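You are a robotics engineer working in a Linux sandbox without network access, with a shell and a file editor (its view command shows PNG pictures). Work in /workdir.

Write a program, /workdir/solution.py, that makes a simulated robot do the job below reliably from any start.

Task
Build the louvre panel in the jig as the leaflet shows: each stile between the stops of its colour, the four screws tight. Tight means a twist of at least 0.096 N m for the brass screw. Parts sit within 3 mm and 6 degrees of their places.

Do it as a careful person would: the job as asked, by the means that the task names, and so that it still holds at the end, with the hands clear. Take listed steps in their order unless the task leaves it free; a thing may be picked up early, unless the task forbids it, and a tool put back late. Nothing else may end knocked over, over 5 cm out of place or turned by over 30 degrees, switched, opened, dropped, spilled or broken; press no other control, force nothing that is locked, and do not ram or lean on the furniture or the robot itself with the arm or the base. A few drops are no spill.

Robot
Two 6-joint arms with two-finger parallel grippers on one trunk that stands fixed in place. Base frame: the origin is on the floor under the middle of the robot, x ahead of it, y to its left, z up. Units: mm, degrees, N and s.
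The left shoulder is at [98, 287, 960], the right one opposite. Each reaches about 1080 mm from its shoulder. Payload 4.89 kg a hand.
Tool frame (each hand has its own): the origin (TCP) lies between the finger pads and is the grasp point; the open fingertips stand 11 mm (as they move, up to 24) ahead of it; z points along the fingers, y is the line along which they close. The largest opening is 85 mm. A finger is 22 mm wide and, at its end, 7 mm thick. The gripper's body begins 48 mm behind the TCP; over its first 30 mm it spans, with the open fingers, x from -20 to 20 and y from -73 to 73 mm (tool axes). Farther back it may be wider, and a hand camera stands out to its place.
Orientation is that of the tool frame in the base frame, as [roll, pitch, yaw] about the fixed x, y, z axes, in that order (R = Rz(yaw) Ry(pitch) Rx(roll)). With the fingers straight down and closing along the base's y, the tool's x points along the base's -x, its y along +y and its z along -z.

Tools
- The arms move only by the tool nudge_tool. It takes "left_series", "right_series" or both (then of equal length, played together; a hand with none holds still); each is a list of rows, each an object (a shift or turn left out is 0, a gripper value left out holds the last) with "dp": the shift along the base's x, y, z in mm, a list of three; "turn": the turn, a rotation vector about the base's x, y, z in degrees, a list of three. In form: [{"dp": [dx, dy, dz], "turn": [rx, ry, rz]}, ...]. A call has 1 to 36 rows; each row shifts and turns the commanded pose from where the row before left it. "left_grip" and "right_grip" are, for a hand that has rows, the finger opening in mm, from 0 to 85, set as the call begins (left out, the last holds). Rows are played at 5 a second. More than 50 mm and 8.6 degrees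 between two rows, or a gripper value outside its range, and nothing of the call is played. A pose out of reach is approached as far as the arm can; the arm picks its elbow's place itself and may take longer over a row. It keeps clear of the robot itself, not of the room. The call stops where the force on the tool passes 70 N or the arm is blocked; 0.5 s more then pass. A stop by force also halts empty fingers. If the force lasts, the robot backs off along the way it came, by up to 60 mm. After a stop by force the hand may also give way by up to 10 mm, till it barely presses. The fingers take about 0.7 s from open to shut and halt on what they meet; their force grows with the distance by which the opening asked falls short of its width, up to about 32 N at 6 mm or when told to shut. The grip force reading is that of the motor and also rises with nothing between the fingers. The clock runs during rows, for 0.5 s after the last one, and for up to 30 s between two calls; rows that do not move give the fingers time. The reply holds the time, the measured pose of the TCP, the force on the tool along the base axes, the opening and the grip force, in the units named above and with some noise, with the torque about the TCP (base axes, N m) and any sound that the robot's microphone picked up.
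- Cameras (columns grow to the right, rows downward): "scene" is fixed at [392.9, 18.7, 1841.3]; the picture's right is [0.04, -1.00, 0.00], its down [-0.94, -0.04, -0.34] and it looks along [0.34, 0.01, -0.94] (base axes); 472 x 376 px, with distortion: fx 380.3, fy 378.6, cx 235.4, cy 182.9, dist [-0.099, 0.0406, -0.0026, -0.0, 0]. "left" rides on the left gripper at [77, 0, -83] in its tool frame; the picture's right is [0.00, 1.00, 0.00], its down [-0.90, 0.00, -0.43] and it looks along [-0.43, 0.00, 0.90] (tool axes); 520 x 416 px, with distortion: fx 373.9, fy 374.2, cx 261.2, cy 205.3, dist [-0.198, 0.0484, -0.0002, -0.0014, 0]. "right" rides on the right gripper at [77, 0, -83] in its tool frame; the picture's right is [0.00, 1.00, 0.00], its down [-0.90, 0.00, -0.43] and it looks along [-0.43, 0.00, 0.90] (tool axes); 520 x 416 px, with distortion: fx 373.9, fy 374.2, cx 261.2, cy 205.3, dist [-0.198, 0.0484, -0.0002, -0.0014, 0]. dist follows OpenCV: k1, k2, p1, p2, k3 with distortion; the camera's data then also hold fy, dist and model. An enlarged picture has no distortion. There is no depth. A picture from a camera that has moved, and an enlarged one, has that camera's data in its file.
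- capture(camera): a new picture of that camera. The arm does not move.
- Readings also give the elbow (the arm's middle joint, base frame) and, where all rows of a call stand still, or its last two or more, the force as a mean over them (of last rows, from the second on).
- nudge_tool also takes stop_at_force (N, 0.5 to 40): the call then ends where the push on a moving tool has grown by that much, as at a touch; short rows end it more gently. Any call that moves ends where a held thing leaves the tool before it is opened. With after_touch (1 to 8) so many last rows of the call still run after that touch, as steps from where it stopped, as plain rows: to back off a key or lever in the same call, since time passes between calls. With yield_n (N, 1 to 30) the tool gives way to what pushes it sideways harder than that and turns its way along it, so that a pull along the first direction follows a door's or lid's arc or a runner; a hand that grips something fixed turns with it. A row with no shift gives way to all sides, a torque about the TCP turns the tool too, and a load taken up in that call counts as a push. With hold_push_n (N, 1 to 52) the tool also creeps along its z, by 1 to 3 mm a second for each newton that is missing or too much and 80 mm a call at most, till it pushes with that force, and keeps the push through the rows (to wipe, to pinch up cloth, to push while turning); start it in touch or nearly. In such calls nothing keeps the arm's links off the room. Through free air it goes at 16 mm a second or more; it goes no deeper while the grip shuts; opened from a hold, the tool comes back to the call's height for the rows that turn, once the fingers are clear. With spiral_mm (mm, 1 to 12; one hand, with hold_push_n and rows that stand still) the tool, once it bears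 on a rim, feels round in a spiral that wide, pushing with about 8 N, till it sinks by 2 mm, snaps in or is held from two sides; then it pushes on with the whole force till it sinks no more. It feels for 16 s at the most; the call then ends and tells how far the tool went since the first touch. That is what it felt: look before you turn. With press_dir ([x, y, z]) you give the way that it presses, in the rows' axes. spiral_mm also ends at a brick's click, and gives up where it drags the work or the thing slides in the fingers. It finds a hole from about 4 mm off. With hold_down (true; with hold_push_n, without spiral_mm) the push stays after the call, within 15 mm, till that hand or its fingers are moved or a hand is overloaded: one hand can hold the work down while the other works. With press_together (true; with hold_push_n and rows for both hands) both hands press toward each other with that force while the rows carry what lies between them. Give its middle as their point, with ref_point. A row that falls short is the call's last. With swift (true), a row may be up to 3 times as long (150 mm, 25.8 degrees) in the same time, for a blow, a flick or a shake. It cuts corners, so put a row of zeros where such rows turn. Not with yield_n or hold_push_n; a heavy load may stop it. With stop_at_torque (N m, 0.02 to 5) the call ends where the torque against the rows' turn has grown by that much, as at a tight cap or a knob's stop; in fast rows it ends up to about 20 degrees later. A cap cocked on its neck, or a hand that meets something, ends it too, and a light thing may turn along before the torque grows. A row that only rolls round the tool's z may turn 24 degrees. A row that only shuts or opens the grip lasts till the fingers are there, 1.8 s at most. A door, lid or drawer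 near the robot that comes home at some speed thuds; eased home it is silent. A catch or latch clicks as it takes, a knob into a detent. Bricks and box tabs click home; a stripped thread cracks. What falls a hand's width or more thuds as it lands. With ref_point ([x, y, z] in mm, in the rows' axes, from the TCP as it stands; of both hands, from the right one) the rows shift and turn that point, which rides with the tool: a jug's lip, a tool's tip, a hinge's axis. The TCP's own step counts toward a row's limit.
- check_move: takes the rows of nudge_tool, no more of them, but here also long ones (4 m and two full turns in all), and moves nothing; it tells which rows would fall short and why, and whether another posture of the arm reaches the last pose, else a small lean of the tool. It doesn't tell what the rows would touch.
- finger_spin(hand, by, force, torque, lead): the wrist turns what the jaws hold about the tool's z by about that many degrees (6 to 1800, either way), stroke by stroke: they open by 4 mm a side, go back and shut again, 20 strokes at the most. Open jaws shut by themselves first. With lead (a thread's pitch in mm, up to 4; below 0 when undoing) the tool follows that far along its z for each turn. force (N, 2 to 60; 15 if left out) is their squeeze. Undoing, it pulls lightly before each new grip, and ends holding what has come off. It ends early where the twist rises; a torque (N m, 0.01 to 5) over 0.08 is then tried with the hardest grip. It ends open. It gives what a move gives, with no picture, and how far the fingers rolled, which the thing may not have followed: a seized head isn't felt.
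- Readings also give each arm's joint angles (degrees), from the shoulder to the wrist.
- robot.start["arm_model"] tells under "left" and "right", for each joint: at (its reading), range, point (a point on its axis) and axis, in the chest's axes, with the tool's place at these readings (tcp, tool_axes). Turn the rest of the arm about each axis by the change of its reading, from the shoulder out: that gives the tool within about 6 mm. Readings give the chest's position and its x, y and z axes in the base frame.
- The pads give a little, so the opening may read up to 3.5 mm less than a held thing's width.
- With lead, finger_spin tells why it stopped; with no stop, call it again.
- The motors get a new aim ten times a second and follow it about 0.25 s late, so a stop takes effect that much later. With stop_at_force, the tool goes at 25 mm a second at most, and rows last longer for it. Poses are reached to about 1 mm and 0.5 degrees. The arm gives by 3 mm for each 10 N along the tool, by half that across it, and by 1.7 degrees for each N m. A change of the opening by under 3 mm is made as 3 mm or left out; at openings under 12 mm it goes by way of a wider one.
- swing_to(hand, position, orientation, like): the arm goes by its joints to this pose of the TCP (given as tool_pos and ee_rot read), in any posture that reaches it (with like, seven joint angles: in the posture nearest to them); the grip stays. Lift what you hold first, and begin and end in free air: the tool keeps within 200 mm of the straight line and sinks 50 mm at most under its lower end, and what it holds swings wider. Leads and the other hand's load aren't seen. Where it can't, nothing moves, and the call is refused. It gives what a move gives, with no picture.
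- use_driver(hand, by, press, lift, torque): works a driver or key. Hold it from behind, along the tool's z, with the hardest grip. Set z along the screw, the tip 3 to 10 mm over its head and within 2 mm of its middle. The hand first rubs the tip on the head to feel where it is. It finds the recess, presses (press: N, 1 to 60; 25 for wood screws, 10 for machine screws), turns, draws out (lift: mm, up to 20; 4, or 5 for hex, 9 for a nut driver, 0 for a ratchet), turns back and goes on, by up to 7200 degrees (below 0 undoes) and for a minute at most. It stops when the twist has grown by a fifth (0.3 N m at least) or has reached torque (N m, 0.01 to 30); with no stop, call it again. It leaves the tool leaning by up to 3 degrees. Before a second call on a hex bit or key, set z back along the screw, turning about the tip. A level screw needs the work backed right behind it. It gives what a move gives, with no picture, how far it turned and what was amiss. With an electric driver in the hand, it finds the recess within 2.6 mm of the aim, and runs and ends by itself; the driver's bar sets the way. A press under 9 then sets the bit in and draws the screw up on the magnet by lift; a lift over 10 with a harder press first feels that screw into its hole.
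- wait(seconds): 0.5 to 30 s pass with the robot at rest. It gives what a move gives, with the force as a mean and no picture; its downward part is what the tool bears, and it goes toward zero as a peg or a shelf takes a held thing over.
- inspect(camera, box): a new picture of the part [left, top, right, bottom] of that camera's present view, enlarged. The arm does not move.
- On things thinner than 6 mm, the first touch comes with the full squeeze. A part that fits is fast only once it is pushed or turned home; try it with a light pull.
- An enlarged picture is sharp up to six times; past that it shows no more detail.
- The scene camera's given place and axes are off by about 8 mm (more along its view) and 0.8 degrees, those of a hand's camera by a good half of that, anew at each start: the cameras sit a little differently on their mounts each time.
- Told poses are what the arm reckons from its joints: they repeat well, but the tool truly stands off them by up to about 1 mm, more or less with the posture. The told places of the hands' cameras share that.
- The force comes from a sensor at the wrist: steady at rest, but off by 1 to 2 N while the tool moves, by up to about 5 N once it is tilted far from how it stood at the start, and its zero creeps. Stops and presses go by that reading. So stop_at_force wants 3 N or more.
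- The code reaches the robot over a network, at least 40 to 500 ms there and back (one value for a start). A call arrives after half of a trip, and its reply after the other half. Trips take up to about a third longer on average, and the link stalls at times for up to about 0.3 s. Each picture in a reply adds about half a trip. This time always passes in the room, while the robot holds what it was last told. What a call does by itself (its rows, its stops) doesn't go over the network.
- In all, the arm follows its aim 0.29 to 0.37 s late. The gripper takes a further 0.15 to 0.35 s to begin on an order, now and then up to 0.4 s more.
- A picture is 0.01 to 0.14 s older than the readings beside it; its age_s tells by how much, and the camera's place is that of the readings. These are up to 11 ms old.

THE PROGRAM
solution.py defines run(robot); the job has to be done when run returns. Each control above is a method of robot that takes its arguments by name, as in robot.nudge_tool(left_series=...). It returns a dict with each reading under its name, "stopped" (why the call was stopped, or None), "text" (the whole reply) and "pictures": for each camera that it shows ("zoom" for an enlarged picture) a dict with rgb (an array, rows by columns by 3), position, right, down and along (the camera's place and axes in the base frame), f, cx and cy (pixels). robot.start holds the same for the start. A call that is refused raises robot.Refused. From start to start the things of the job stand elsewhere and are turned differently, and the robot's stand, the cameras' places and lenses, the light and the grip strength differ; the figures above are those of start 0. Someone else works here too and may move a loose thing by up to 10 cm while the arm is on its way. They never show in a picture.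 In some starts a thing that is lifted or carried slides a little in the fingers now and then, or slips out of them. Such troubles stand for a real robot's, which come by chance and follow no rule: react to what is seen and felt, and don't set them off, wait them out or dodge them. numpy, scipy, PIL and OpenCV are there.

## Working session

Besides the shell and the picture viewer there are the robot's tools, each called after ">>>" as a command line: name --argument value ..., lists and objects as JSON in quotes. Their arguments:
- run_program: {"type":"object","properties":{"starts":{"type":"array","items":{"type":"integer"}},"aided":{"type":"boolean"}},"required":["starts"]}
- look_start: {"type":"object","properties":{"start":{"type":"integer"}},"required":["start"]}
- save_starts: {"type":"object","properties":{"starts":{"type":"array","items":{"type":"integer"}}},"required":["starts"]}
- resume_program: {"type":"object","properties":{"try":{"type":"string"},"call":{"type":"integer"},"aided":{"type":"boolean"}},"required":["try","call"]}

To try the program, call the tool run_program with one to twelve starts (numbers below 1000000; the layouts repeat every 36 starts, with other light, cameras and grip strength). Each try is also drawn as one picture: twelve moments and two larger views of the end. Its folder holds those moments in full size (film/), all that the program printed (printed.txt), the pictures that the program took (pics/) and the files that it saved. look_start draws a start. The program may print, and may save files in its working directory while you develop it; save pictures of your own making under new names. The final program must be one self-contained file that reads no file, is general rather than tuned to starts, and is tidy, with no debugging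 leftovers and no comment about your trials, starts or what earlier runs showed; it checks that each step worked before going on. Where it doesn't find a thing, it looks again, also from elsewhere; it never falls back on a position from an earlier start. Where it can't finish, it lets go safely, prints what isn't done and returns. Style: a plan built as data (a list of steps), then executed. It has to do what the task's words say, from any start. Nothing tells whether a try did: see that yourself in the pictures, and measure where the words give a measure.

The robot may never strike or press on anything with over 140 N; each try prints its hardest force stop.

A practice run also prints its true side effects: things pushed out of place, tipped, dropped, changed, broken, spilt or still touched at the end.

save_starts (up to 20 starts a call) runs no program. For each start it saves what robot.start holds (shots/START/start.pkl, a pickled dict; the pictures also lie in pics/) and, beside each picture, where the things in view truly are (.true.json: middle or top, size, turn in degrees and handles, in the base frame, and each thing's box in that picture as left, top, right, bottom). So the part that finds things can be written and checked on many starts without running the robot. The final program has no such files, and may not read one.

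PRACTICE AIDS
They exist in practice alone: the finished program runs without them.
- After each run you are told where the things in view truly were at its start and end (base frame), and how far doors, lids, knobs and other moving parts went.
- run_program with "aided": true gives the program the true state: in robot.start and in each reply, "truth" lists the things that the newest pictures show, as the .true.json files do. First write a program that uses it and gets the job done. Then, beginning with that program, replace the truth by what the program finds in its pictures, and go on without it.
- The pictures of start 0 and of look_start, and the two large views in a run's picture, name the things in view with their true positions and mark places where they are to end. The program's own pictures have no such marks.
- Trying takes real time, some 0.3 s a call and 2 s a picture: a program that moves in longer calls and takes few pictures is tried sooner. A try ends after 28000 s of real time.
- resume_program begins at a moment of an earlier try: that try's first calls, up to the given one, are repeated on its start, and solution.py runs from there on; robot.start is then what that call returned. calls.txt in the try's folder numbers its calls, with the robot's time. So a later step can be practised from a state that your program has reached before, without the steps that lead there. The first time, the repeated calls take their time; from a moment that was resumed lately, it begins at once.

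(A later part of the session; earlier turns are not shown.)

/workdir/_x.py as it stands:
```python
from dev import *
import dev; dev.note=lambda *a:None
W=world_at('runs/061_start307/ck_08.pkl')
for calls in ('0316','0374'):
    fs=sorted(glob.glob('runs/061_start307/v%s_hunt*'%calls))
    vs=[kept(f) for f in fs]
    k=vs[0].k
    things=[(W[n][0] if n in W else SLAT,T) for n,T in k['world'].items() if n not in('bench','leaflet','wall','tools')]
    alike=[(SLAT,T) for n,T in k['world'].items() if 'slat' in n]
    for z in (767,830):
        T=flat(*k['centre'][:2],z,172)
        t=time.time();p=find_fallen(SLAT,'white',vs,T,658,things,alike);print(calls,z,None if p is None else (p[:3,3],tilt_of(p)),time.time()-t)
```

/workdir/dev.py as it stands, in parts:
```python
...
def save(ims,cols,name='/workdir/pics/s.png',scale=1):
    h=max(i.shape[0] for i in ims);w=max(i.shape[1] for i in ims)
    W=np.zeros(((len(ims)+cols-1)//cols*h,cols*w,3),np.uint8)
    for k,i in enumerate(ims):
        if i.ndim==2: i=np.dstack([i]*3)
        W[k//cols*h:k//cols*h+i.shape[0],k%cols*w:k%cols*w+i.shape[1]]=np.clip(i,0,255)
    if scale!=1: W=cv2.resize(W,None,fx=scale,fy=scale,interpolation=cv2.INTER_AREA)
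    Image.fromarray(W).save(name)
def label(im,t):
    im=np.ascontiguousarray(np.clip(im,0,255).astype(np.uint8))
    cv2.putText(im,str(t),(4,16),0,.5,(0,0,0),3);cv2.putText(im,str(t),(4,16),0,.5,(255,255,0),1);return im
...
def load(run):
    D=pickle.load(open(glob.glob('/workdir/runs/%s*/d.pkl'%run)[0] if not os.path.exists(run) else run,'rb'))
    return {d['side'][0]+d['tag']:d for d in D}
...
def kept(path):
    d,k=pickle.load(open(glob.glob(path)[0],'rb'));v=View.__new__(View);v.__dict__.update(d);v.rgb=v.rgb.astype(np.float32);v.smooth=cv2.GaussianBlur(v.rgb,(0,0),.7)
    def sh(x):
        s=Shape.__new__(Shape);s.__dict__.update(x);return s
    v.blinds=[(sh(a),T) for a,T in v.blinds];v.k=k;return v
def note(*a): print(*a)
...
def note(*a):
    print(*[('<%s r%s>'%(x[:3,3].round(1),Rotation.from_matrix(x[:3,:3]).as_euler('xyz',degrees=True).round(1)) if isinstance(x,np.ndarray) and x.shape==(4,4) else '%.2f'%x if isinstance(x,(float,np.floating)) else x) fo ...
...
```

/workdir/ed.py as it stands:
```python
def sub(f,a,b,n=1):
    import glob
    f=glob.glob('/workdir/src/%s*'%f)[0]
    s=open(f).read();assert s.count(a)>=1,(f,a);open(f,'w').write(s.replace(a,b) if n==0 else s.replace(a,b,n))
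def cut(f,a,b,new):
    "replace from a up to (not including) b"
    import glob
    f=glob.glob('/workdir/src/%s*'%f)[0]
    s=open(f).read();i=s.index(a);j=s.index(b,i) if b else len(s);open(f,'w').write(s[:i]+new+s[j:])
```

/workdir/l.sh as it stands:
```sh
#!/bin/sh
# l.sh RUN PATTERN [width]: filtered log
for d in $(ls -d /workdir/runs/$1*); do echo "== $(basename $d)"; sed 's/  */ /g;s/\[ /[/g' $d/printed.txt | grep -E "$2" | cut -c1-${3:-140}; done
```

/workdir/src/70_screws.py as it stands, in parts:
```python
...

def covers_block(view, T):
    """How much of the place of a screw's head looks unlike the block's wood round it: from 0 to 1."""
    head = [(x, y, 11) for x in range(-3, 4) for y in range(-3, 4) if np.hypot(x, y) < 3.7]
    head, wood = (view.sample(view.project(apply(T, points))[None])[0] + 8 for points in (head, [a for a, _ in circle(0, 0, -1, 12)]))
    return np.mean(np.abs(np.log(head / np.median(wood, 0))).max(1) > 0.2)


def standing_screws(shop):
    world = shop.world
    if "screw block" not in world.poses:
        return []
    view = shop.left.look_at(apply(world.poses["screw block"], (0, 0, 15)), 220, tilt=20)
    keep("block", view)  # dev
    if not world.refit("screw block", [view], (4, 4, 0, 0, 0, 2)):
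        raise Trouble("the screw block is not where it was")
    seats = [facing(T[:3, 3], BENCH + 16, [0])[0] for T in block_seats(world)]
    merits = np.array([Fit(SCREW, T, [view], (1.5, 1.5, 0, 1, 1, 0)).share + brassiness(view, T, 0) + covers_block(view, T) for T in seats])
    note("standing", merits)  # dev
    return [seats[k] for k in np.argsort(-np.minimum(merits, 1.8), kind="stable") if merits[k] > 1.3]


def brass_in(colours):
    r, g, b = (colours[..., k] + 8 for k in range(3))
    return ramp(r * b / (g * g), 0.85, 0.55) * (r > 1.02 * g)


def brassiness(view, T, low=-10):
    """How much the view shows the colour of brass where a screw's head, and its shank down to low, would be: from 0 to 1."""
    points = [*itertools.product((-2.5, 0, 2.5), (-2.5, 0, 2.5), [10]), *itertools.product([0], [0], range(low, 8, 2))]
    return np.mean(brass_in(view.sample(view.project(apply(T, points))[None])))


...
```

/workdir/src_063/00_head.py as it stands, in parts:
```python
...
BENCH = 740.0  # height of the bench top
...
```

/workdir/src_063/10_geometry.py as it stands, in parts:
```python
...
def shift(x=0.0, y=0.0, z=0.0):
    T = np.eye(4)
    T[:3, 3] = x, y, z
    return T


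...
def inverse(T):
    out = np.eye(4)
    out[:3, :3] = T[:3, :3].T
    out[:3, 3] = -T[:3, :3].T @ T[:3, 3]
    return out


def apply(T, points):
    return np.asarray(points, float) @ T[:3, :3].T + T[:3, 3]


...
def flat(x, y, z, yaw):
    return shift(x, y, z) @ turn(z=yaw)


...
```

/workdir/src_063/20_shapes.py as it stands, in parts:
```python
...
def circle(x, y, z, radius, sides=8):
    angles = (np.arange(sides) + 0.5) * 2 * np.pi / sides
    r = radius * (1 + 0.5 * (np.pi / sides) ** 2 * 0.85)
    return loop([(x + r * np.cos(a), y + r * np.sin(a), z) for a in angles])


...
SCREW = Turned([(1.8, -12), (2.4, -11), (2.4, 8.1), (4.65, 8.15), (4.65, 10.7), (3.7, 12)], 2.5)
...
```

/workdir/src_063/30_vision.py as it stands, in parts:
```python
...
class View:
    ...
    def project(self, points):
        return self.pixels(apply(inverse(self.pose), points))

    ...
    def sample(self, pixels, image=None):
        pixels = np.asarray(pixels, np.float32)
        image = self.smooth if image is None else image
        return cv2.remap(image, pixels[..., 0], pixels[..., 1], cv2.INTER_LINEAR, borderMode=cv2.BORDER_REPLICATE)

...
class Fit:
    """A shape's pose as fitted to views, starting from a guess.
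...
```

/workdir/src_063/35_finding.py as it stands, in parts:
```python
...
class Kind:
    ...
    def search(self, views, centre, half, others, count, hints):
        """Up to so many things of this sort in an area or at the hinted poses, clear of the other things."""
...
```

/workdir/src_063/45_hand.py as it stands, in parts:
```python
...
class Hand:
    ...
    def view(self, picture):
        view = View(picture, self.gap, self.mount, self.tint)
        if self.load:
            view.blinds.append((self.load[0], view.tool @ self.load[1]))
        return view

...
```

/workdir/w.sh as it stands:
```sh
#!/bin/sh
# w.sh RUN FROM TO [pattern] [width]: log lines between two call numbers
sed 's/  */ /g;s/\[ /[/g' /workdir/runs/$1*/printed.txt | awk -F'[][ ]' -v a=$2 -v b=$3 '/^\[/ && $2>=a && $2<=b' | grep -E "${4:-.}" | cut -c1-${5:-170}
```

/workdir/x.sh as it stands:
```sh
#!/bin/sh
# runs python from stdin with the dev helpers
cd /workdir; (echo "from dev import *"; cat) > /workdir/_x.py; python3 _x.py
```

```bash
cd /workdir; cat src/80* src/90*; ./l.sh 063_start310 'TROUBLE' 170
```

```text
# ---------------------------------------------------------------- the electric driver
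# It runs while it is pushed onto a screw, until its clutch clicks. The left hand holds it at a slant, to reach the far screws.

AIM_OFFSETS = [(0, 0, 0), (0, 0, 0), (1, 0, 0), (-1, 0, 0), (0, 1, 0), (0, -1, 0)]  # try by try
BLOCK_SLACK = (3, 3, 0, 0, 0, 2)


def driver_seats(shop, name):
    """The driver's poses with its tip on a screw's head."""
    head = apply(shop.world.poses[name], (0, 0, 12))
    return facing(head, head[2] + BIT, range(0, 360, 15))


def pick_driver(shop):
    hand, world = shop.left, shop.world
    if shop.tries or not {"driver", "tool block"} <= set(world.poses):
        shop.survey_supplies()
    if not {"driver", "tool block"} <= set(world.poses):
        raise Trouble("the electric driver and its block are not to be seen")
    T = world.poses["driver"]
    view = hand.look_at(apply(T, (0, 0, -30)), 200, heading("left", T[:3, 3]), 35)
    keep("pre driver", view, T=T)  # dev
    if not world.refit("driver", [view], (4, 4, 0.5, 0.5, 0.5, 4)):
        raise Trouble("the electric driver is not where it was")
    world.refit("tool block", [view], BLOCK_SLACK)
    shop.driver_yaw = yaw_of(T) + (yaw_of(world.poses["tool block"]) - yaw_of(T) + 45) % 90 - 45
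    options = [(abs(lean - 46) / 4 + flip % 180 / 45, 42.0, turn(z=flip) @ shift(z=-24) @ turn(y=-lean) @ FINGERS_DOWN)
               for flip in range(0, 360, 90) for lean in (42, 46, 50, 54)]
    seats = [above(seat, 2) for seat in driver_seats(shop, SCREWS[0])]
    take(hand, "driver", choose_grasp(hand, "driver", options, seats, 50.0), (2, 2, 0.3, 0.3, 0.3, 2), 50.0)
    hand.line(above(hand.aim, 36), 12)


def check_driver(shop):
    """The left camera sees the driver's body but not its tip, so as a rule only a large slide is taken from its view."""
    hand = shop.left
    load, across = hand.load, np.abs(hand.load[1][1, :2])  # the driver is held fast along this direction, and free to swing about it
    check_load(hand, hand.look(), (*(4 - 3 * across), 6, *(1 + 7 * across), 1))
    x, y, z = apply(inverse(load[1]) @ hand.load[1], (0, 0, -BIT))
    if np.hypot(x, y) < 12 and abs(z + BIT) < 3.5 and shop.tries % 3 < 2:
        hand.load = load


def find_tip(views, guess):
    """The fit of the bit's end. Its edges mirror what is behind them, so it also has to stand out from what lies either side."""
    def contrast(view, T):
        across = unit(np.cross(T[:3, 2], T[:3, 3] - view.pose[:3, 3]))
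        spots = apply(T, [(0, 0, z) for z in range(6, 61, 2)])[:, None] + np.outer([-4.6, -1.6, 0, 1.6, 4.6], across)
        colours = view.sample(view.project(spots))
        return np.sqrt(np.linalg.norm(colours[:, 1:4, None] - colours[:, None, ::4], axis=3).min(2)).mean()

    fits = [Fit(TIP, guess @ shift(x, y), views, (4, 4, 3, 1, 1, 0)) for x, y in itertools.product(range(-14, 15, 7), repeat=2)]
    return max(fits, key=lambda fit: fit.share * np.prod([contrast(view, fit.pose) for view in views]) / (30 + distance(guess, fit.pose)[0]))


def sight_screw(shop, name):
    """The way from the bit's tip to the screw's head, as the right camera sees the two from two sides.

    This also shows how far the driver has swung in the fingers."""
    left, world = shop.left, shop.world
    screw, guess = world.poses[name], left.pose @ left.load[1] @ shift(z=-BIT)
    views = [shop.right.look_at(apply(screw, (0, 0, 22)), 200, yaw, 50, (0, -15, 15)) for yaw in (25, 95)]
    [keep("sight", view, T=guess @ shift(z=BIT), screw=screw) for view in views]  # dev
    tip = find_tip(views, guess)
    guesses = [screw, *(above(screw, z - screw[2, 3]) for z in np.linspace(DRIVEN, STARTED, 4) if shop.tries)]
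    head = max((Fit(SCREW, T, views, (2.5, 2.5, 2.5, 1, 1, 0), world.things(skip=(name,))) for T in guesses), key=lambda fit: fit.score)
    note("sight", tip.share, (inverse(guess) @ tip.pose)[:3, 3], tip.spread, head.share, difference(screw, head.pose)[0])  # dev
    if min(tip.share, head.share) < 0.5:
        raise Trouble("the bit and the screw are not to be seen")
    if abs(head.pose[2, 3] - screw[2, 3]) > 2:
        screw[2, 3] = np.clip(head.pose[2, 3], DRIVEN, STARTED)
    thought, seen = apply(inverse(left.pose), [guess[:3, 3], tip.pose[:3, 3] + difference(head.pose, screw)[0]])
    left.load = DRIVER, moved(np.eye(4), dr=np.degrees(np.cross(unit(thought), unit(seen)))) @ left.load[1]
    return apply(head.pose, (0, 0, 12)) - tip.pose[:3, 3]


def aim_driver(shop, name):
    """Brings the bit over a screw and sights it. Tells the hand's pose that sets the tip on the screw's head."""
    hand, seats = shop.left, driver_seats(shop, name)
    seats.sort(key=lambda T: (T @ inverse(hand.load[1]))[:3, 2] @ (shoulder("left") - T[:3, 3]))  # the straightest wrist first
    seat = seats[best_seat(hand, [above(seat, 2) for seat in seats], 20.0)]
    hand.travel(above(seat, 22) @ inverse(hand.load[1]))
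    check_driver(shop)
    hand.settle(above(seat, 16) @ inverse(hand.load[1]))
    return moved(hand.pose, sight_screw(shop, name))


def hold_bead(shop, name):
    """Sets the right hand's shut fingertips on the bead, beside a screw and the driver."""
    hand = shop.right
    x, y, _ = apply(inverse(hand.jig), shop.world.poses[name][:3, 3])
    options = [(abs(apart - 60) / 10 + abs(lean - 40) / 8 + abs(yaw - 90) / 15,
                hand.jig @ flat(90 * np.sign(x), y - apart, 44, yaw) @ turn(z=flip) @ grasp_pose(0, 0, 0, tilt, 0))
               for apart in (50, 80) if y - apart > -128 for lean in (24, 32, 40, 50, 60) for yaw in range(30, 121, 15)
               for flip, tilt in ((0, lean), (180, -lean))]
    costs, poses = (np.array(part) for part in zip(*options))
    room = hand.room(shift(z=25) @ poses, 0.0)
    costs += hand.price(shift(z=6) @ poses, 0.0, rise=20.0) + np.maximum(22 - room, 0) + NO_WAY * (room < 8)
    note("hold", costs.min(), room[costs.argmin()], poses[costs.argmin()])  # dev
    if costs.min() < NO_WAY:
        hand.travel(above(poses[costs.argmin()], 20), 0.0)
        if not hand.slide((0, 0, -16), 5.0):
            hand.slide((0, 0, -9), 4.0, 1.0)
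        hand.line(above(hand.aim, -1))
        note("holding", hand.force, np.r_[difference(poses[costs.argmin()], hand.pose)])  # dev


def withdraw(shop, name, idle):
    """Draws the bit out. It clings to the screw, so the twist is taken off it and the other hand holds the work down."""
    hand = shop.left
    try:
        hold_bead(shop, name)
    finally:
        hand.rest()
        for _ in range(3):
            twist = hand.torque[2] - idle
            note("twist", twist, hand.force, hand.torque, hand.pose)  # dev
            if abs(twist) < 0.08:
                break
            hand.play([moved(hand.aim, dr=(0, 0, np.round(9 * twist) / 2))] * 2)
        hand.line(above(hand.aim, 14), 2)
        hand.line(above(hand.aim, 18), 9)
        hand.aim = hand.pose
        note("out", hand.force, hand.pose, hand.reply["right_ft_force"])  # dev
    shop.right.line(above(shop.right.aim, 20), 10)
    shop.park(shop.right)


def tighten(shop, name):
    hand, world = shop.left, shop.world
    shop.park(shop.right)
    if hand.held != "driver":
        pick_driver(shop)
    goal = moved(aim_driver(shop, name), AIM_OFFSETS[shop.tries % len(AIM_OFFSETS)])
    hand.line(above(goal, 6), 6)
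    hand.settle(above(goal, 6))
    hand.slide((0, 0, -10), 4.0, 1.0)
    idle, clicked = hand.torque[2], False
    for push in (13, 18):
        height = np.inf
        while height - hand.pose[2, 3] > 0.5 and not clicked and abs(hand.torque[2] - idle) < 0.3:
            height = hand.pose[2, 3]
            hand.play([hand.aim] * 15, hold_push_n=push, press_dir=[0, 0, -1])
            clicked = "click" in str(hand.reply.get("heard"))
            note("drive", push, hand.force, hand.torque - (0, 0, idle), np.r_[difference(goal, hand.pose)], hand.gap)  # dev
    tight = clicked or abs(hand.torque[2] - idle) > 0.15
    sunk = apply(hand.pose @ hand.load[1], (0, 0, -BIT))[2] - 10
    world.poses[name][2, 3] = np.clip(sunk, DRIVEN, STARTED)
    note("SUNK", name, tight, sunk)  # dev
    withdraw(shop, name, idle)
    if not tight or sunk > DRIVEN + 3:
        raise Trouble("the screw has not been driven home")


def put_driver_back(shop):
    hand, world = shop.left, shop.world
    if hand.held != "driver":
        return
    if shop.tries:
        spot = apply(world.poses["tool block"], (0, 0, 70))
        if not world.refit("tool block", [hand.look_at(spot, 280, heading("left", spot), 45)], BLOCK_SLACK):
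            raise Trouble("the tool block is not where it was")
    if shop.tries % 2:
        aim_driver(shop, SCREWS[-1])
    shop.park(shop.right)
    home = flat(*apply(world.poses["tool block"], (HOLDER, 0, 6.5 + BIT)), shop.driver_yaw)
    hand.travel(above(home, 85) @ inverse(hand.load[1]))
    check_driver(shop)
    for dx, dy in WIDE_SEARCH:
        goal = home @ shift(3 * dx, 3 * dy) @ inverse(hand.load[1])
        hand.settle(above(goal, 72))
        hand.slide((0, 0, -18), 5.0, 1.0)
        for _ in range(4):  # once in the socket, the bit may rub
            if 3 < hand.pose[2, 3] - goal[2, 3] < 60:
                hand.slide((0, 0, goal[2, 3] + 1 - hand.pose[2, 3]), 10.0, 2.0)
        short = hand.pose[2, 3] - goal[2, 3]
        note("BACK", dx, dy, hand.force, hand.torque, np.r_[difference(goal, hand.pose)])  # dev
        if short < 6:
            return leave(hand, 70.0)
        hand.line(above(hand.aim, 72 - short), 10)
    raise Trouble("the driver does not go into its place")


# ---------------------------------------------------------------- the plan

def park_hands(shop):
    shop.park(shop.left)
    shop.park(shop.right)


PLAN = [
    ("find the jig", Shop.set_up),
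    ("find the slats, screws and tools", Shop.survey_supplies),
    ("clear the jig", clear_jig),
    ("lay the red stile", fit_woodwork, "red stile", stile_seats, -1),
    ("lay the blue stile", fit_woodwork, "blue stile", stile_seats, 1),
    ("fit the left rail", fit_woodwork, "rail 1", rail_seats, 1),
    ("fit the right rail", fit_woodwork, "rail 2", rail_seats, -1),
    *((f"slide in {name}", fit_slat, name, y, 15 if y > -80 else 9) for name, y in zip(SLATS, range(80, -81, -32))),
    ("lay the far bead", fit_woodwork, "bead 1", bead_seats, 1),
    ("lay the near bead", fit_woodwork, "bead 2", bead_seats, -1),
    *((f"stand {name} in its hole", fit_screw, name, *corner) for name, corner in zip(SCREWS, itertools.product((1, -1), (-1, 1)))),
    *((f"tighten {name}", tighten, name) for name in SCREWS),
    ("put the driver back", put_driver_back),
    ("clear the hands", park_hands),
]
TRIES = 8


def back_off(shop):
    """After a trouble: checks what the hands hold, and raises those that are close to something."""
    for hand in (shop.left, shop.right):
        hand.rest()
        hand.aim = hand.pose
        if not hand.held and hand.room([hand.pose], 85.0)[0] < 10:
            hand.line(moved(hand.aim, 45 * way_out(hand.aim)), 15, stop_at_force=15)


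def attempt(shop, title, action, *details):
    """Does a step, trying again after a trouble. Tells whether it is done."""
    shop.world.snags.clear()
    for shop.tries in range(TRIES):
        try:
            if shop.tries:
                back_off(shop)
            action(shop, *details)
            return True
        except (Trouble, shop.robot.Refused) as trouble:
            print(f"{title}: {trouble}")
            note("TROUBLE", title, trouble, shop.left.reply["stopped"], shop.right.reply["stopped"])  # dev
    return False


def let_go(shop):
    """Lowers what the hands still hold until it rests on something, and releases it."""
    for hand in (shop.left, shop.right):
        if hand.held == "driver":
            put_driver_back(shop)
        elif hand.held:
            hand.slide((0, 0, BENCH - hand.pose[2, 3]), 4.0)
            leave(hand)
    park_hands(shop)


def run(robot):
    shop = Shop(robot)
    for number, step in enumerate(PLAN):
        if not attempt(shop, *step):
            attempt(shop, "let go", let_go)
            print("Not done: " + "; ".join(title for title, *_ in PLAN[number:]))
            return
    print("The panel is built.")
== 063_start310
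[85 138] TROUBLE clear the jig the bead 1 does not show where it was None None
[468 852] TROUBLE slide in slat 5 something else came up with the slat 5 None None
[782 1406] TROUBLE stand screw 4 in its hole no screw is to be seen None None
[825 1471] TROUBLE stand screw 4 in its hole no screw is to be seen None None
[962 1727] TROUBLE tighten screw 1 the screw has not been driven home None None
```

```bash
cd /workdir; ./w.sh 063_start310 620 860 'standing|TROUBLE|screw block|grasp screw' 170; ./l.sh 063 'standing' 90 | grep -v == | awk '{$1="";$2="";$3="";print}' | tr '\n' ' '; cat /tmp/simb.txt | cut -c1-180
```

```text
[646 1182] refit screw block 0.97 0.86 <[905.7 211.6 740. ] r[-0. 0. 99.1]> [0.58 0.26 0. 0. -0. 0.02]
[646 1182] standing [1.34 1.2 2.38 2.53]
[646 1182] grasp screw 1 3.62 9.00 19.00 <[-6.7 0. 29. ] r[180. 28. 180.]>
[676 1230] refit screw block 0.98 0.95 <[905.3 211.6 740. ] r[-0. 0. 99.1]> [-0.36 0.09 0. 0. -0. -0.01]
[676 1230] standing [1.33 1.27 0.78 2.58]
[676 1230] grasp screw 2 1.40 9.00 19.00 <[-2.6 0. 29.9] r[180. 16. 180.]>
[707 1278] refit screw block 0.98 0.95 <[905.7 211.5 740. ] r[-0. 0. 99.1]> [0.39 -0.15 0. 0. -0. -0.01]
[707 1278] standing [1.31 1.11 0.78 1.19]
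[707 1278] grasp screw 3 1.35 9.00 19.00 <[-2.6 0. 29.9] r[180. 16. 180.]>
[748 1350] refit screw block 0.98 0.96 <[905.6 211.6 740. ] r[-0. 0. 99.1]> [-0.08 0.12 0. 0. -0. 0.01]
[748 1350] standing [0.49 1.23 0.68 0.98]
[782 1406] TROUBLE stand screw 4 in its hole no screw is to be seen None None
[797 1426] found screw block <[905.2 211.4 740. ] r[-0. 0. 99.]>
[825 1471] TROUBLE stand screw 4 in its hole no screw is to be seen None None
[840 1489] found screw block <[904.8 211.2 740. ] r[-0. 0. 99.]>
[843 1496] refit screw block 0.99 0.97 <[905.8 211.6 740. ] r[-0. 0. 99.1]> [0.94 0.39 0. 0. -0. 0.03]
[843 1496] standing [0.43 1.36 0.92 1.14]
[843 1496] grasp screw 4 1.29 9.00 19.00 <[-2.6 0. 29.9] r[180. 16. 180.]>
   [2.3 2.5 2.63 2.58]    [0.42 2.47 2.62 2.5 ]    [0.51 2.44 2.53 2.57]    [0.37 0.52 2.6 2.48]    [0.42 0.75 0.57 2.54]    [0.43 2.5 2.62 0.44]    [0.46 0.53 2.52 0.45]    [0.38 0.64 0.51 0.38]    [2.65 2.6 2.57 0.44]    [0.33 2.57 2.64 0.47]    [0.26 0.47 2.52 0.5 ]    [0.39 0.52 0.55 0.5 ]    [2.29 2.59 2.7 0.5 ]    [0.45 2.52 2.63 0.46]    [0.5 0.71 2.66 0.51]    [0.46 0.67 0.61 0.41]    [2.48 2.59 2.38 0.37]    [0.49 2.57 2.63 0.32]    [0.49 0.44 2.51 0.34]    [0.43 0.52 0.41 0.37]    [1.34 1.2 2.38 2.53]    [1.33 1.27 0.78 2.58]    [1.31 1.11 0.78 1.19]    [0.49 1.23 0.68 0.98]    [0.43 1.36 0.92 1.14]    [2.48 2.44 2.46 2.39]    [0.38 2.54 2.43 2.66]    [0.34 0.55 2.45 2.37]    [0.26 0.68 0.38 2.57]    [2.35 2.55 2.48 0.24]    [0.35 2.48 2.48 0.36]    [0.37 0.57 2.42 0.34]    [0.37 0.54 0.49 0.34]    [2.47 2.41 2.45 2.56]    [0.44 2.46 2.39 2.6 ]    [0.47 0.74 2.52 2.58]    [0.47 0.73 0.79 2.55]    [2.28 2.4 2.55 0.59]    [0.55 2.36 2.61 0.46]    [0.44 0.74 2.52 0.49]    [0.6 0.51 0.64 0.48]    [1.69 1.4 2.37 0.25]    [1.65 1.42 0.43 0.37]    [0.26 1.41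 0.35 0.34]    [0.34 0.45 0.39 0.35]    [2.59 2.63 2.55 0.5 ]    [0.44 2.57 2.77 0.44]    [0.4 0.49 2.7 0.44]    [0.36 0.54 0.51 0.5 ] 
```

```bash
cd /workdir; cat show.py | head -40; ls runs/063_start310/ | grep block; ls runs/063_start316/ | grep block; python3 show.py 2 1.6 '063_start310/v0646_block*' '063_start310/v0748_block*' '063_start316/v*_block*' 
```

```text
from dev import *
fs=sorted(f for a in sys.argv[3:] for f in glob.glob('runs/'+a))
save([label(kept(f).rgb if f.endswith('pkl') else np.array(Image.open(f).convert('RGB')),os.path.basename(f)[:-4]) for f in fs],int(sys.argv[1]),scale=float(sys.argv[2]))
v0646_block_81.pkl
v0676_block_87.pkl
v0707_block_93.pkl
v0748_block_100.pkl
v0843_block_127.pkl
v0574_block_62.pkl
v0602_block_68.pkl
v0630_block_74.pkl
v0659_block_80.pkl
```

View /workdir/pics/s.png

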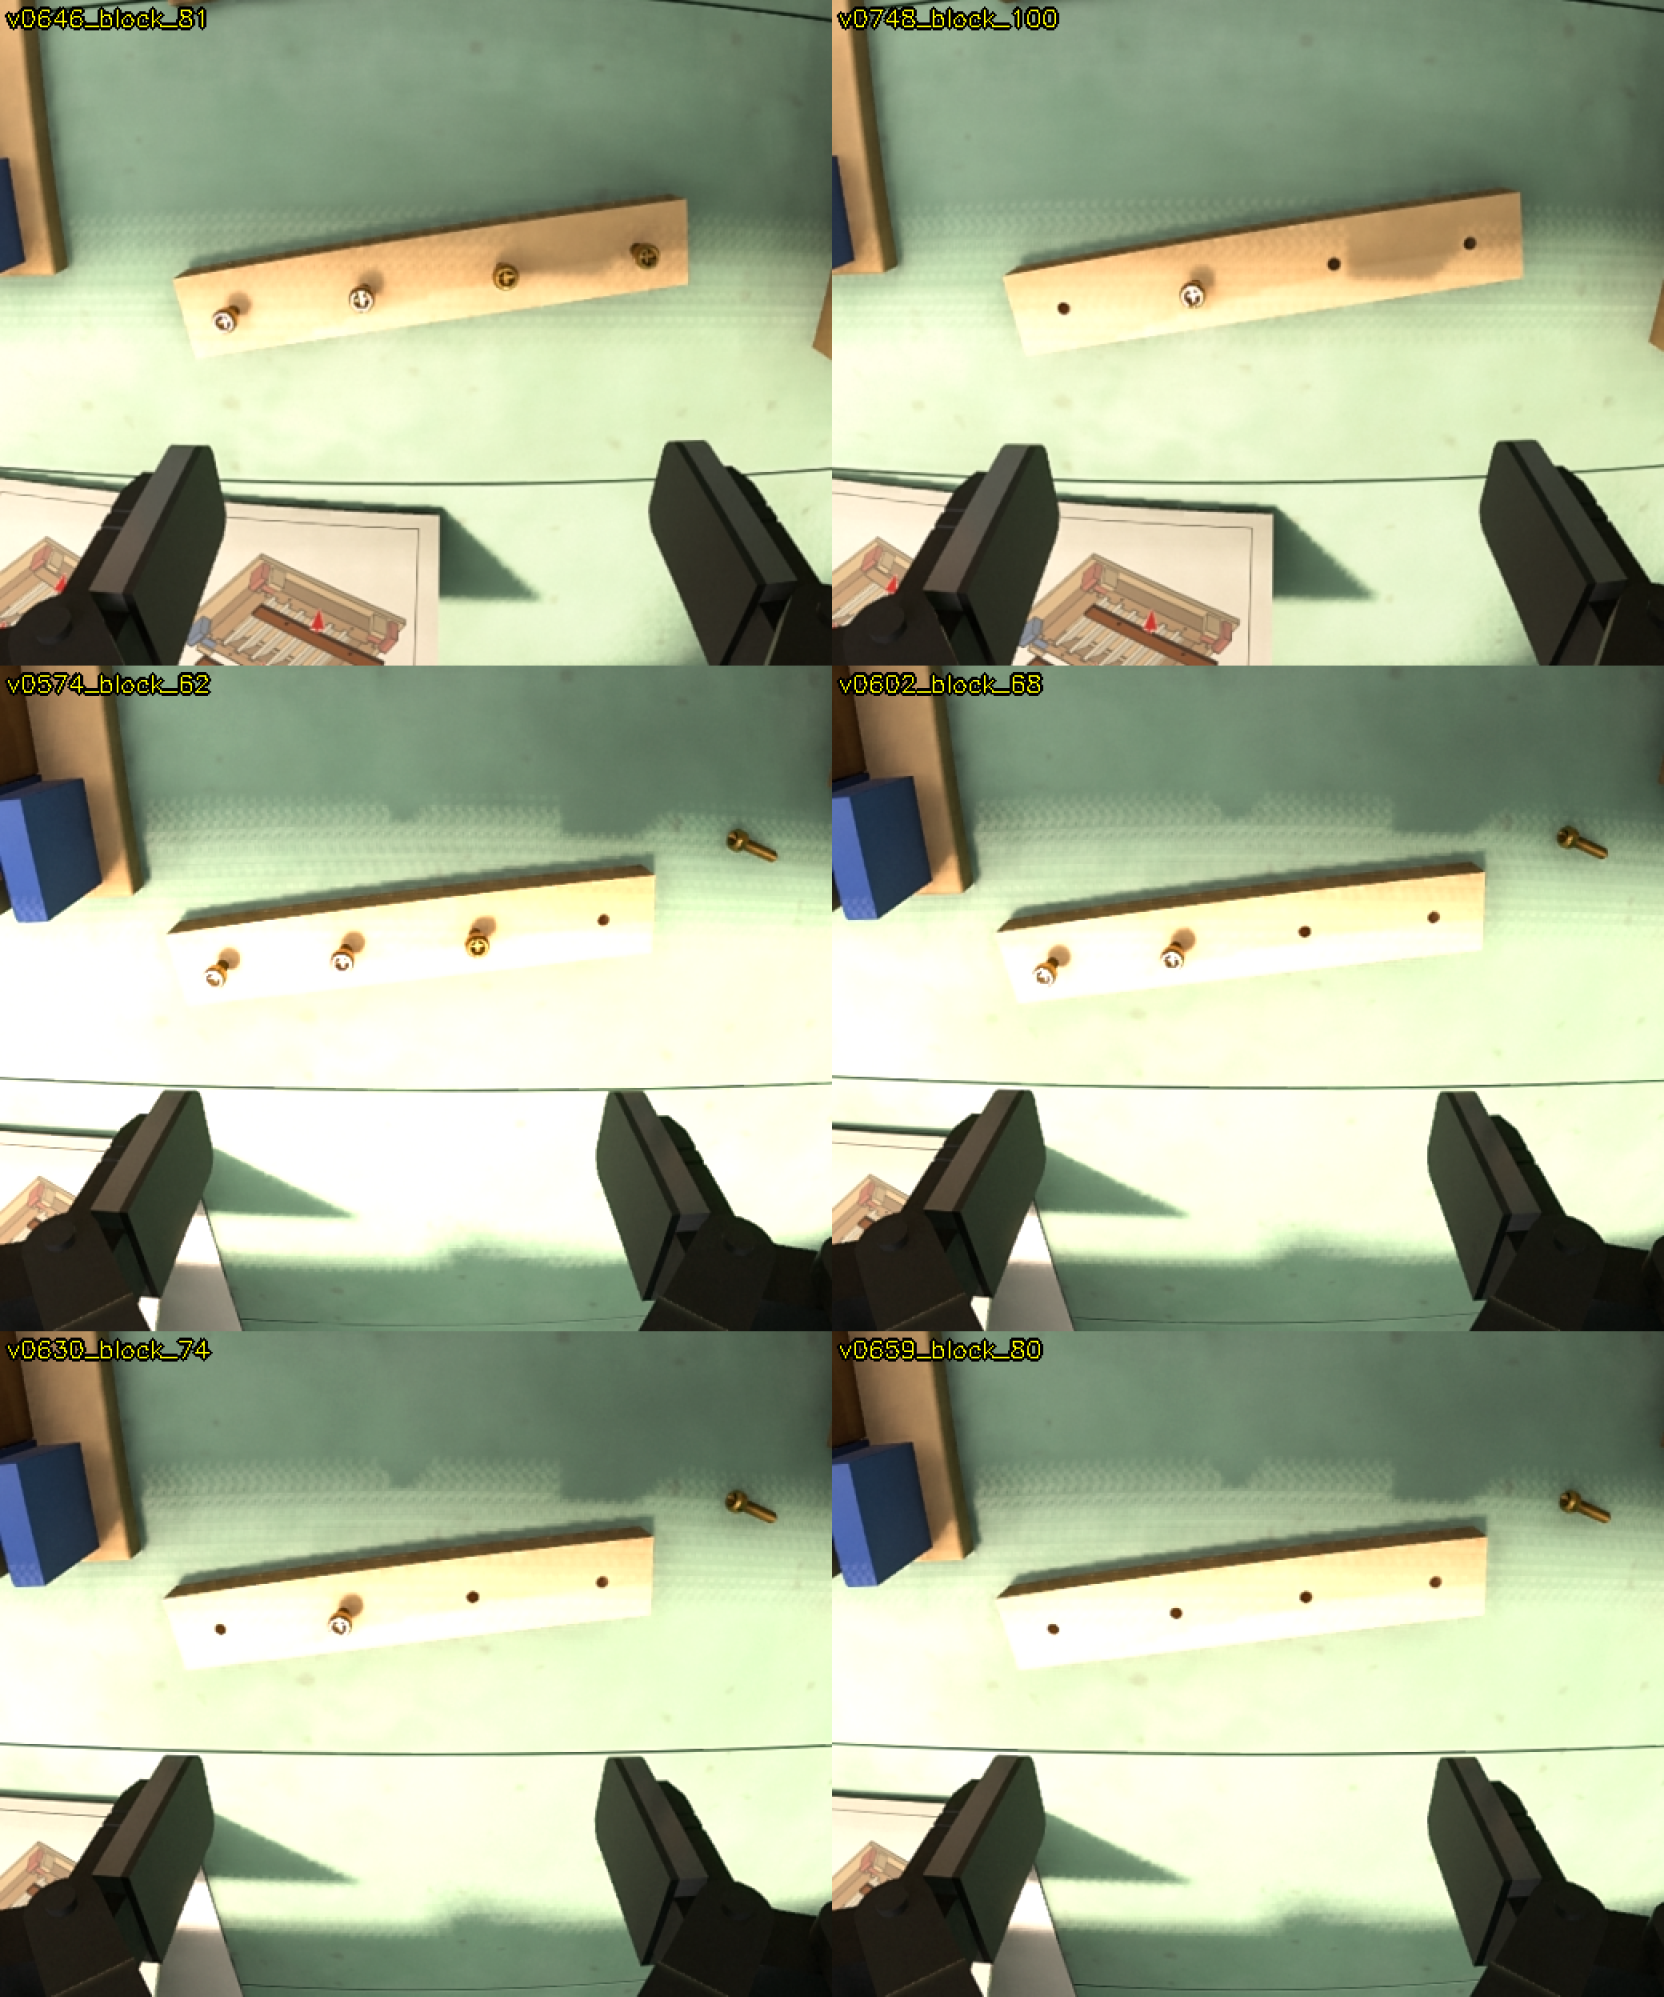

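```bash
cd /workdir; cat > /tmp/blk.py <<'E'
import re
rows=[]
for f in sorted(glob.glob('runs/0[456]*/v*_block_*.pkl')):
    d=os.path.dirname(f);call=int(os.path.basename(f)[1:5])
    m=[l for l in open(d+'/printed.txt') if l.startswith(f'[{call} ') and 'refit screw block' in l]
    if not m: continue
    g=re.search(r'<\[(.*?)\] r\[(.*?)\]>',m[0]);p=np.array(g.group(1).split(),float);r=np.array(g.group(2).split(),float)
    B=flat(p[0],p[1],BENCH,r[2]);view=kept(f)
    for k,x in enumerate((-75,-25,25,75)):
        T=B@shift(x,0,16)
        head=np.array([(x,y,10) for x in np.arange(-4.5,4.6,.75) for y in np.arange(-4.5,4.6,.75) if np.hypot(x,y)<4.6])
        eye=apply(inverse(T),view.pose[:3,3])
        behind=eye+(head-eye)*(eye[2]+1)/(eye[2]-10)
        head=head[np.hypot(*behind[:,:2].T)>3.6]
        h,w=(view.sample(view.project(apply(T,pts))[None])[0]+8 for pts in (head,[a for a,_ in circle(0,0,-1,12)]))
        dd=np.abs(np.log(h/np.median(w,0))).max(1)
        rows.append((f,k,np.mean(dd>0.2),covers_block(view,T),brassiness(view,T,0),Fit(SCREW,T,[view],(1.5,1.5,0,1,1,0)).share,view.project(apply(T,(0,0,5)))))
pickle.dump(rows,open('/tmp/blk.pkl','wb'))
a=np.array([r[2:6] for r in rows]);print(len(a))
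print(np.histogram(a[:,0],np.arange(0,1.06,.05))[0])
print(np.histogram(a[:,1],np.arange(0,1.06,.05))[0])
mid=sorted([r for r in rows if 0.08<r[2]<0.6],key=lambda r:r[2])
ims=[]
for r in mid[:48]:
    u,v=np.round(r[6]).astype(int);im=kept(r[0]).rgb[max(v-22,0):v+22,max(u-22,0):u+22]
    ims.append(label(cv2.resize(im,(132,132)),f'{r[2]:.2f} {r[5]:.2f}'))
print(len(mid));save(ims,8,scale=1)
E
./x.sh < /tmp/blk.py; cat /tmp/simb.txt | cut -c1-180
```

```text
1044
[642   1   0   0   0   0   0   0   4   3   6   4   6   5   5   3   1   5  13  69 277]
[300 177  15   9  82  60   0   0   1   2   5   4   8   3   7   3   3   2   2  10 351]
17
```

View /workdir/pics/s.png

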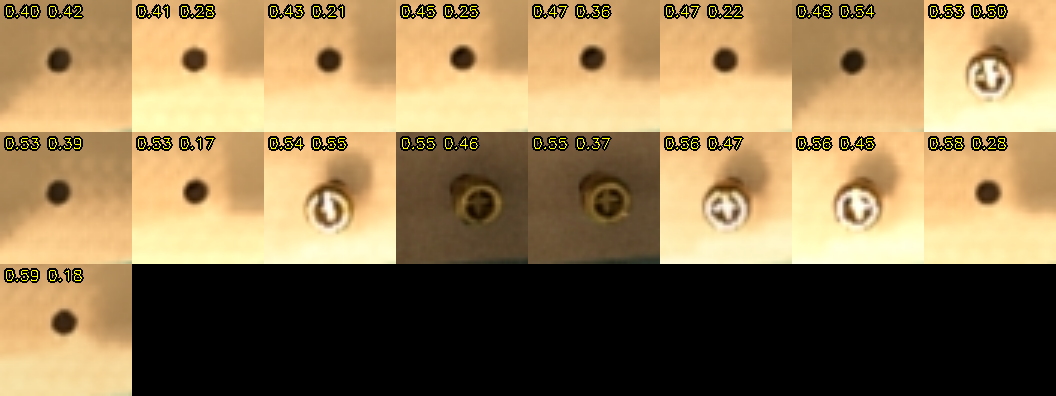

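```bash
cd /workdir; ./x.sh <<'E'
import re
rows=pickle.load(open('/tmp/blk.pkl','rb'))
out=[]
for f,grp in itertools.groupby(rows,lambda r:r[0]):
    d=os.path.dirname(f);call=int(os.path.basename(f)[1:5])
    m=[l for l in open(d+'/printed.txt') if l.startswith(f'[{call} ') and 'refit screw block' in l]
    g=re.search(r'<\[(.*?)\] r\[(.*?)\]>',m[0]);p=np.array(g.group(1).split(),float);r=np.array(g.group(2).split(),float)
    B=flat(p[0],p[1],BENCH,r[2]);view=kept(f)
    for r,x in zip(grp,(-75,-25,25,75)):
        T=B@shift(x,0,16)
        head=np.array([(x,y,10) for x in range(-5,6) for y in range(-5,6) if np.hypot(x,y)<5.2])
        eye=apply(inverse(T),view.pose[:3,3])
        behind=eye+(head-eye)*(eye[2]+1)/(eye[2]-10)
        head=head[np.hypot(*behind[:,:2].T)>4]
        h=np.log(view.sample(view.project(apply(T,head))[None])[0]+8)
        A=np.c_[head[:,:2],np.ones(len(head))]
        res=h-A@np.linalg.lstsq(A,h,rcond=None)[0]
        out.append((r[0],r[1],np.std(h,0).max(),np.std(res,0).max(),r[3]+r[4]+r[5],r[6]))
a=np.array([o[2:5] for o in out])
for lo,hi in ((0,.9),(.9,1.5),(1.5,4)):
    s=a[(a[:,2]>lo)&(a[:,2]<=hi)];print(lo,hi,len(s),np.percentile(s[:,0],[0,1,50,99,100]).round(3),np.percentile(s[:,1],[0,1,50,99,100]).round(3))
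mid=sorted([o for o in out if .9<o[4]<1.5],key=lambda r:r[3])+sorted([o for o in out if o[4]>1.5],key=lambda r:r[3])[:8]
ims=[]
for r in mid[:48]:
    u,v=np.round(r[5]).astype(int);im=kept(r[0]).rgb[max(v-22,0):v+22,max(u-22,0):u+22]
    ims.append(label(cv2.resize(im,(110,110)),f'{r[2]:.2f} {r[3]:.2f}'))
print(len(mid));save(ims,9,scale=1)
E
cat /tmp/simb.txt | cut -c1-180
```

```text
0 0.9 646 [0.   0.01 0.03 0.06 0.13] [0.   0.01 0.02 0.04 0.05]
0.9 1.5 24 [0.09 0.09 0.28 0.38 0.39] [0.02 0.02 0.25 0.34 0.34]
1.5 4 374 [0.31 0.32 0.48 0.65 0.69] [0.3  0.31 0.47 0.62 0.69]
32
```

View /workdir/pics/s.png

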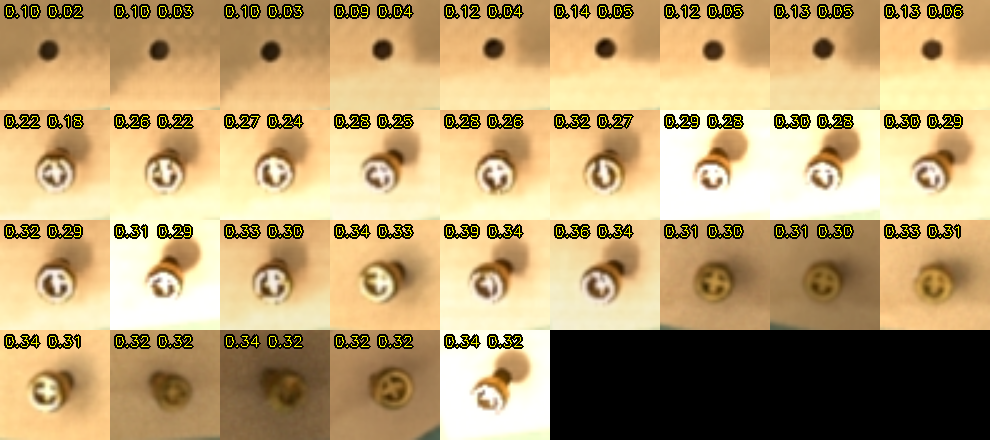

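```bash
cd /workdir; python3 - <<'E'
from ed import *
cut('70','def covers_block(view, T):','def standing_screws(shop):','''def mottling(view, T):
    """How uneven the view is where the head of a screw in the block would be, leaving out the hole. Bare wood is even."""
    head, eye = np.array([(x, y, 10) for x in range(-5, 6) for y in range(-5, 6) if np.hypot(x, y) < 5.2]), inverse(T) @ view.pose
    behind = head + (head - eye[:3, 3]) * 11 / (eye[2, 3] - 10)
    head = head[np.hypot(behind[:, 0], behind[:, 1]) > 4]
    colours = np.log(view.sample(view.project(apply(T, head))[None])[0] + 8)
    return np.std(colours - head @ np.linalg.lstsq(head, colours, rcond=None)[0], 0).max()


''')
cut('70','    merits = np.array([Fit(SCREW, T, [view], (1.5, 1.5, 0, 1, 1, 0)).share','def brass_in','''    merits = np.array([mottling(view, T) for T in seats])
    note("standing", merits)  # dev
    return [seats[k] for k in np.argsort(-np.minimum(merits, 0.25), kind="stable") if merits[k] > 0.11]


''')
E
grep -n "def standing_screws" -A16 src/70*; cat /tmp/simb.txt | cut -c1-180; ps aux | grep _z | wc -l; ./l.sh 063 'TROUBLE' 150
```

```text
71:def standing_screws(shop):
72-    world = shop.world
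73-    if "screw block" not in world.poses:
74-        return []
75-    view = shop.left.look_at(apply(world.poses["screw block"], (0, 0, 15)), 220, tilt=20)
76-    keep("block", view)  # dev
77-    if not world.refit("screw block", [view], (4, 4, 0, 0, 0, 2)):
78-        raise Trouble("the screw block is not where it was")
79-    seats = [facing(T[:3, 3], BENCH + 16, [0])[0] for T in block_seats(world)]
80-    merits = np.array([mottling(view, T) for T in seats])
81-    note("standing", merits)  # dev
82-    return [seats[k] for k in np.argsort(-np.minimum(merits, 0.25), kind="stable") if merits[k] > 0.11]
83-
84-
85-def brass_in(colours):
86-    r, g, b = (colours[..., k] + 8 for k in range(3))
87-    return ramp(r * b / (g * g), 0.85, 0.55) * (r > 1.02 * g)
4
== 063_start301
[82 140] TROUBLE lay the red stile the red stile has slipped out of the right hand None None
[673 1253] TROUBLE stand screw 2 in its hole something else came up with the screw 2 None None
[763 1391] TROUBLE stand screw 4 in its hole the screw 4 has slipped out of the left hand None None
== 063_start305
[77 136] TROUBLE lay the red stile the red stile does not show where it was None None
[236 449] TROUBLE slide in slat 1 the slat 1 has slipped out of the left hand None None
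== 063_start307
[179 365] TROUBLE fit the right rail the rail 2 has slipped out of the right hand None None
[282 543] TROUBLE fit the right rail the rail 2 does not go down into its place None None
[385 733] TROUBLE fit the right rail the rail 2 does not go down into its place None None
== 063_start308
[725 1348] TROUBLE line up the bead at screw 1 the left hand finds no place to go to None None
[728 1351] TROUBLE line up the bead at screw 1 the left hand finds no place to go to None None
[731 1353] TROUBLE line up the bead at screw 1 the left hand finds no place to go to None None
[734 1355] TROUBLE line up the bead at screw 1 the left hand finds no place to go to None None
[737 1358] TROUBLE line up the bead at screw 1 the left hand finds no place to go to None None
[740 1360] TROUBLE line up the bead at screw 1 the left hand finds no place to go to None None
[743 1362] TROUBLE line up the bead at screw 1 the left hand finds no place to go to None None
[746 1365] TROUBLE line up the bead at screw 1 the left hand finds no place to go to None None
== 063_start309
== 063_start310
[85 138] TROUBLE clear the jig the bead 1 does not show where it was None None
[468 852] TROUBLE slide in slat 5 something else came up with the slat 5 None None
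[782 1406] TROUBLE stand screw 4 in its hole no screw is to be seen None None
[825 1471] TROUBLE stand screw 4 in its hole no screw is to be seen None None
[962 1727] TROUBLE tighten screw 1 the screw has not been driven home None None
== 063_start312
[694 1451] TROUBLE line up the bead at screw 1 the left hand finds no place to go to None None
[697 1454] TROUBLE line up the bead at screw 1 the left hand finds no place to go to None None
[700 1458] TROUBLE line up the bead at screw 1 the left hand finds no place to go to None None
[703 1461] TROUBLE line up the bead at screw 1 the left hand finds no place to go to None None
[706 1465] TROUBLE line up the bead at screw 1 the left hand finds no place to go to None None
[709 1468] TROUBLE line up the bead at screw 1 the left hand finds no place to go to None None
[712 1472] TROUBLE line up the bead at screw 1 the left hand finds no place to go to None None
[715 1475] TROUBLE line up the bead at screw 1 the left hand finds no place to go to None None
== 063_start313
== 063_start314
[77 128] TROUBLE lay the red stile the red stile does not show where it was None None
[194 340] TROUBLE fit the right rail the rail 2 has slipped out of the right hand None None
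[403 720] TROUBLE slide in slat 4 the slat 4 does not show where it was None None
[522 942] TROUBLE slide in slat 6 the slat 6 does not show where it was None None
[603 1090] TROUBLE lay the far bead the bead 1 has slipped out of the right hand None None
[639 1148] TROUBLE lay the far bead the bead 1 has slipped out of the right hand None None
== 063_start315
[741 1333] TROUBLE tighten screw 1 the electric driver is not where it was None None
[761 1359] TROUBLE tighten screw 1 the driver does not show where it was None None
== 063_start316
== 063_start317
[417 794] TROUBLE slide in slat 5 the slat 5 has slipped out of the left hand None None
[534 994] TROUBLE slide in slat 6 the slat 6 has slipped out of the left hand None None
```

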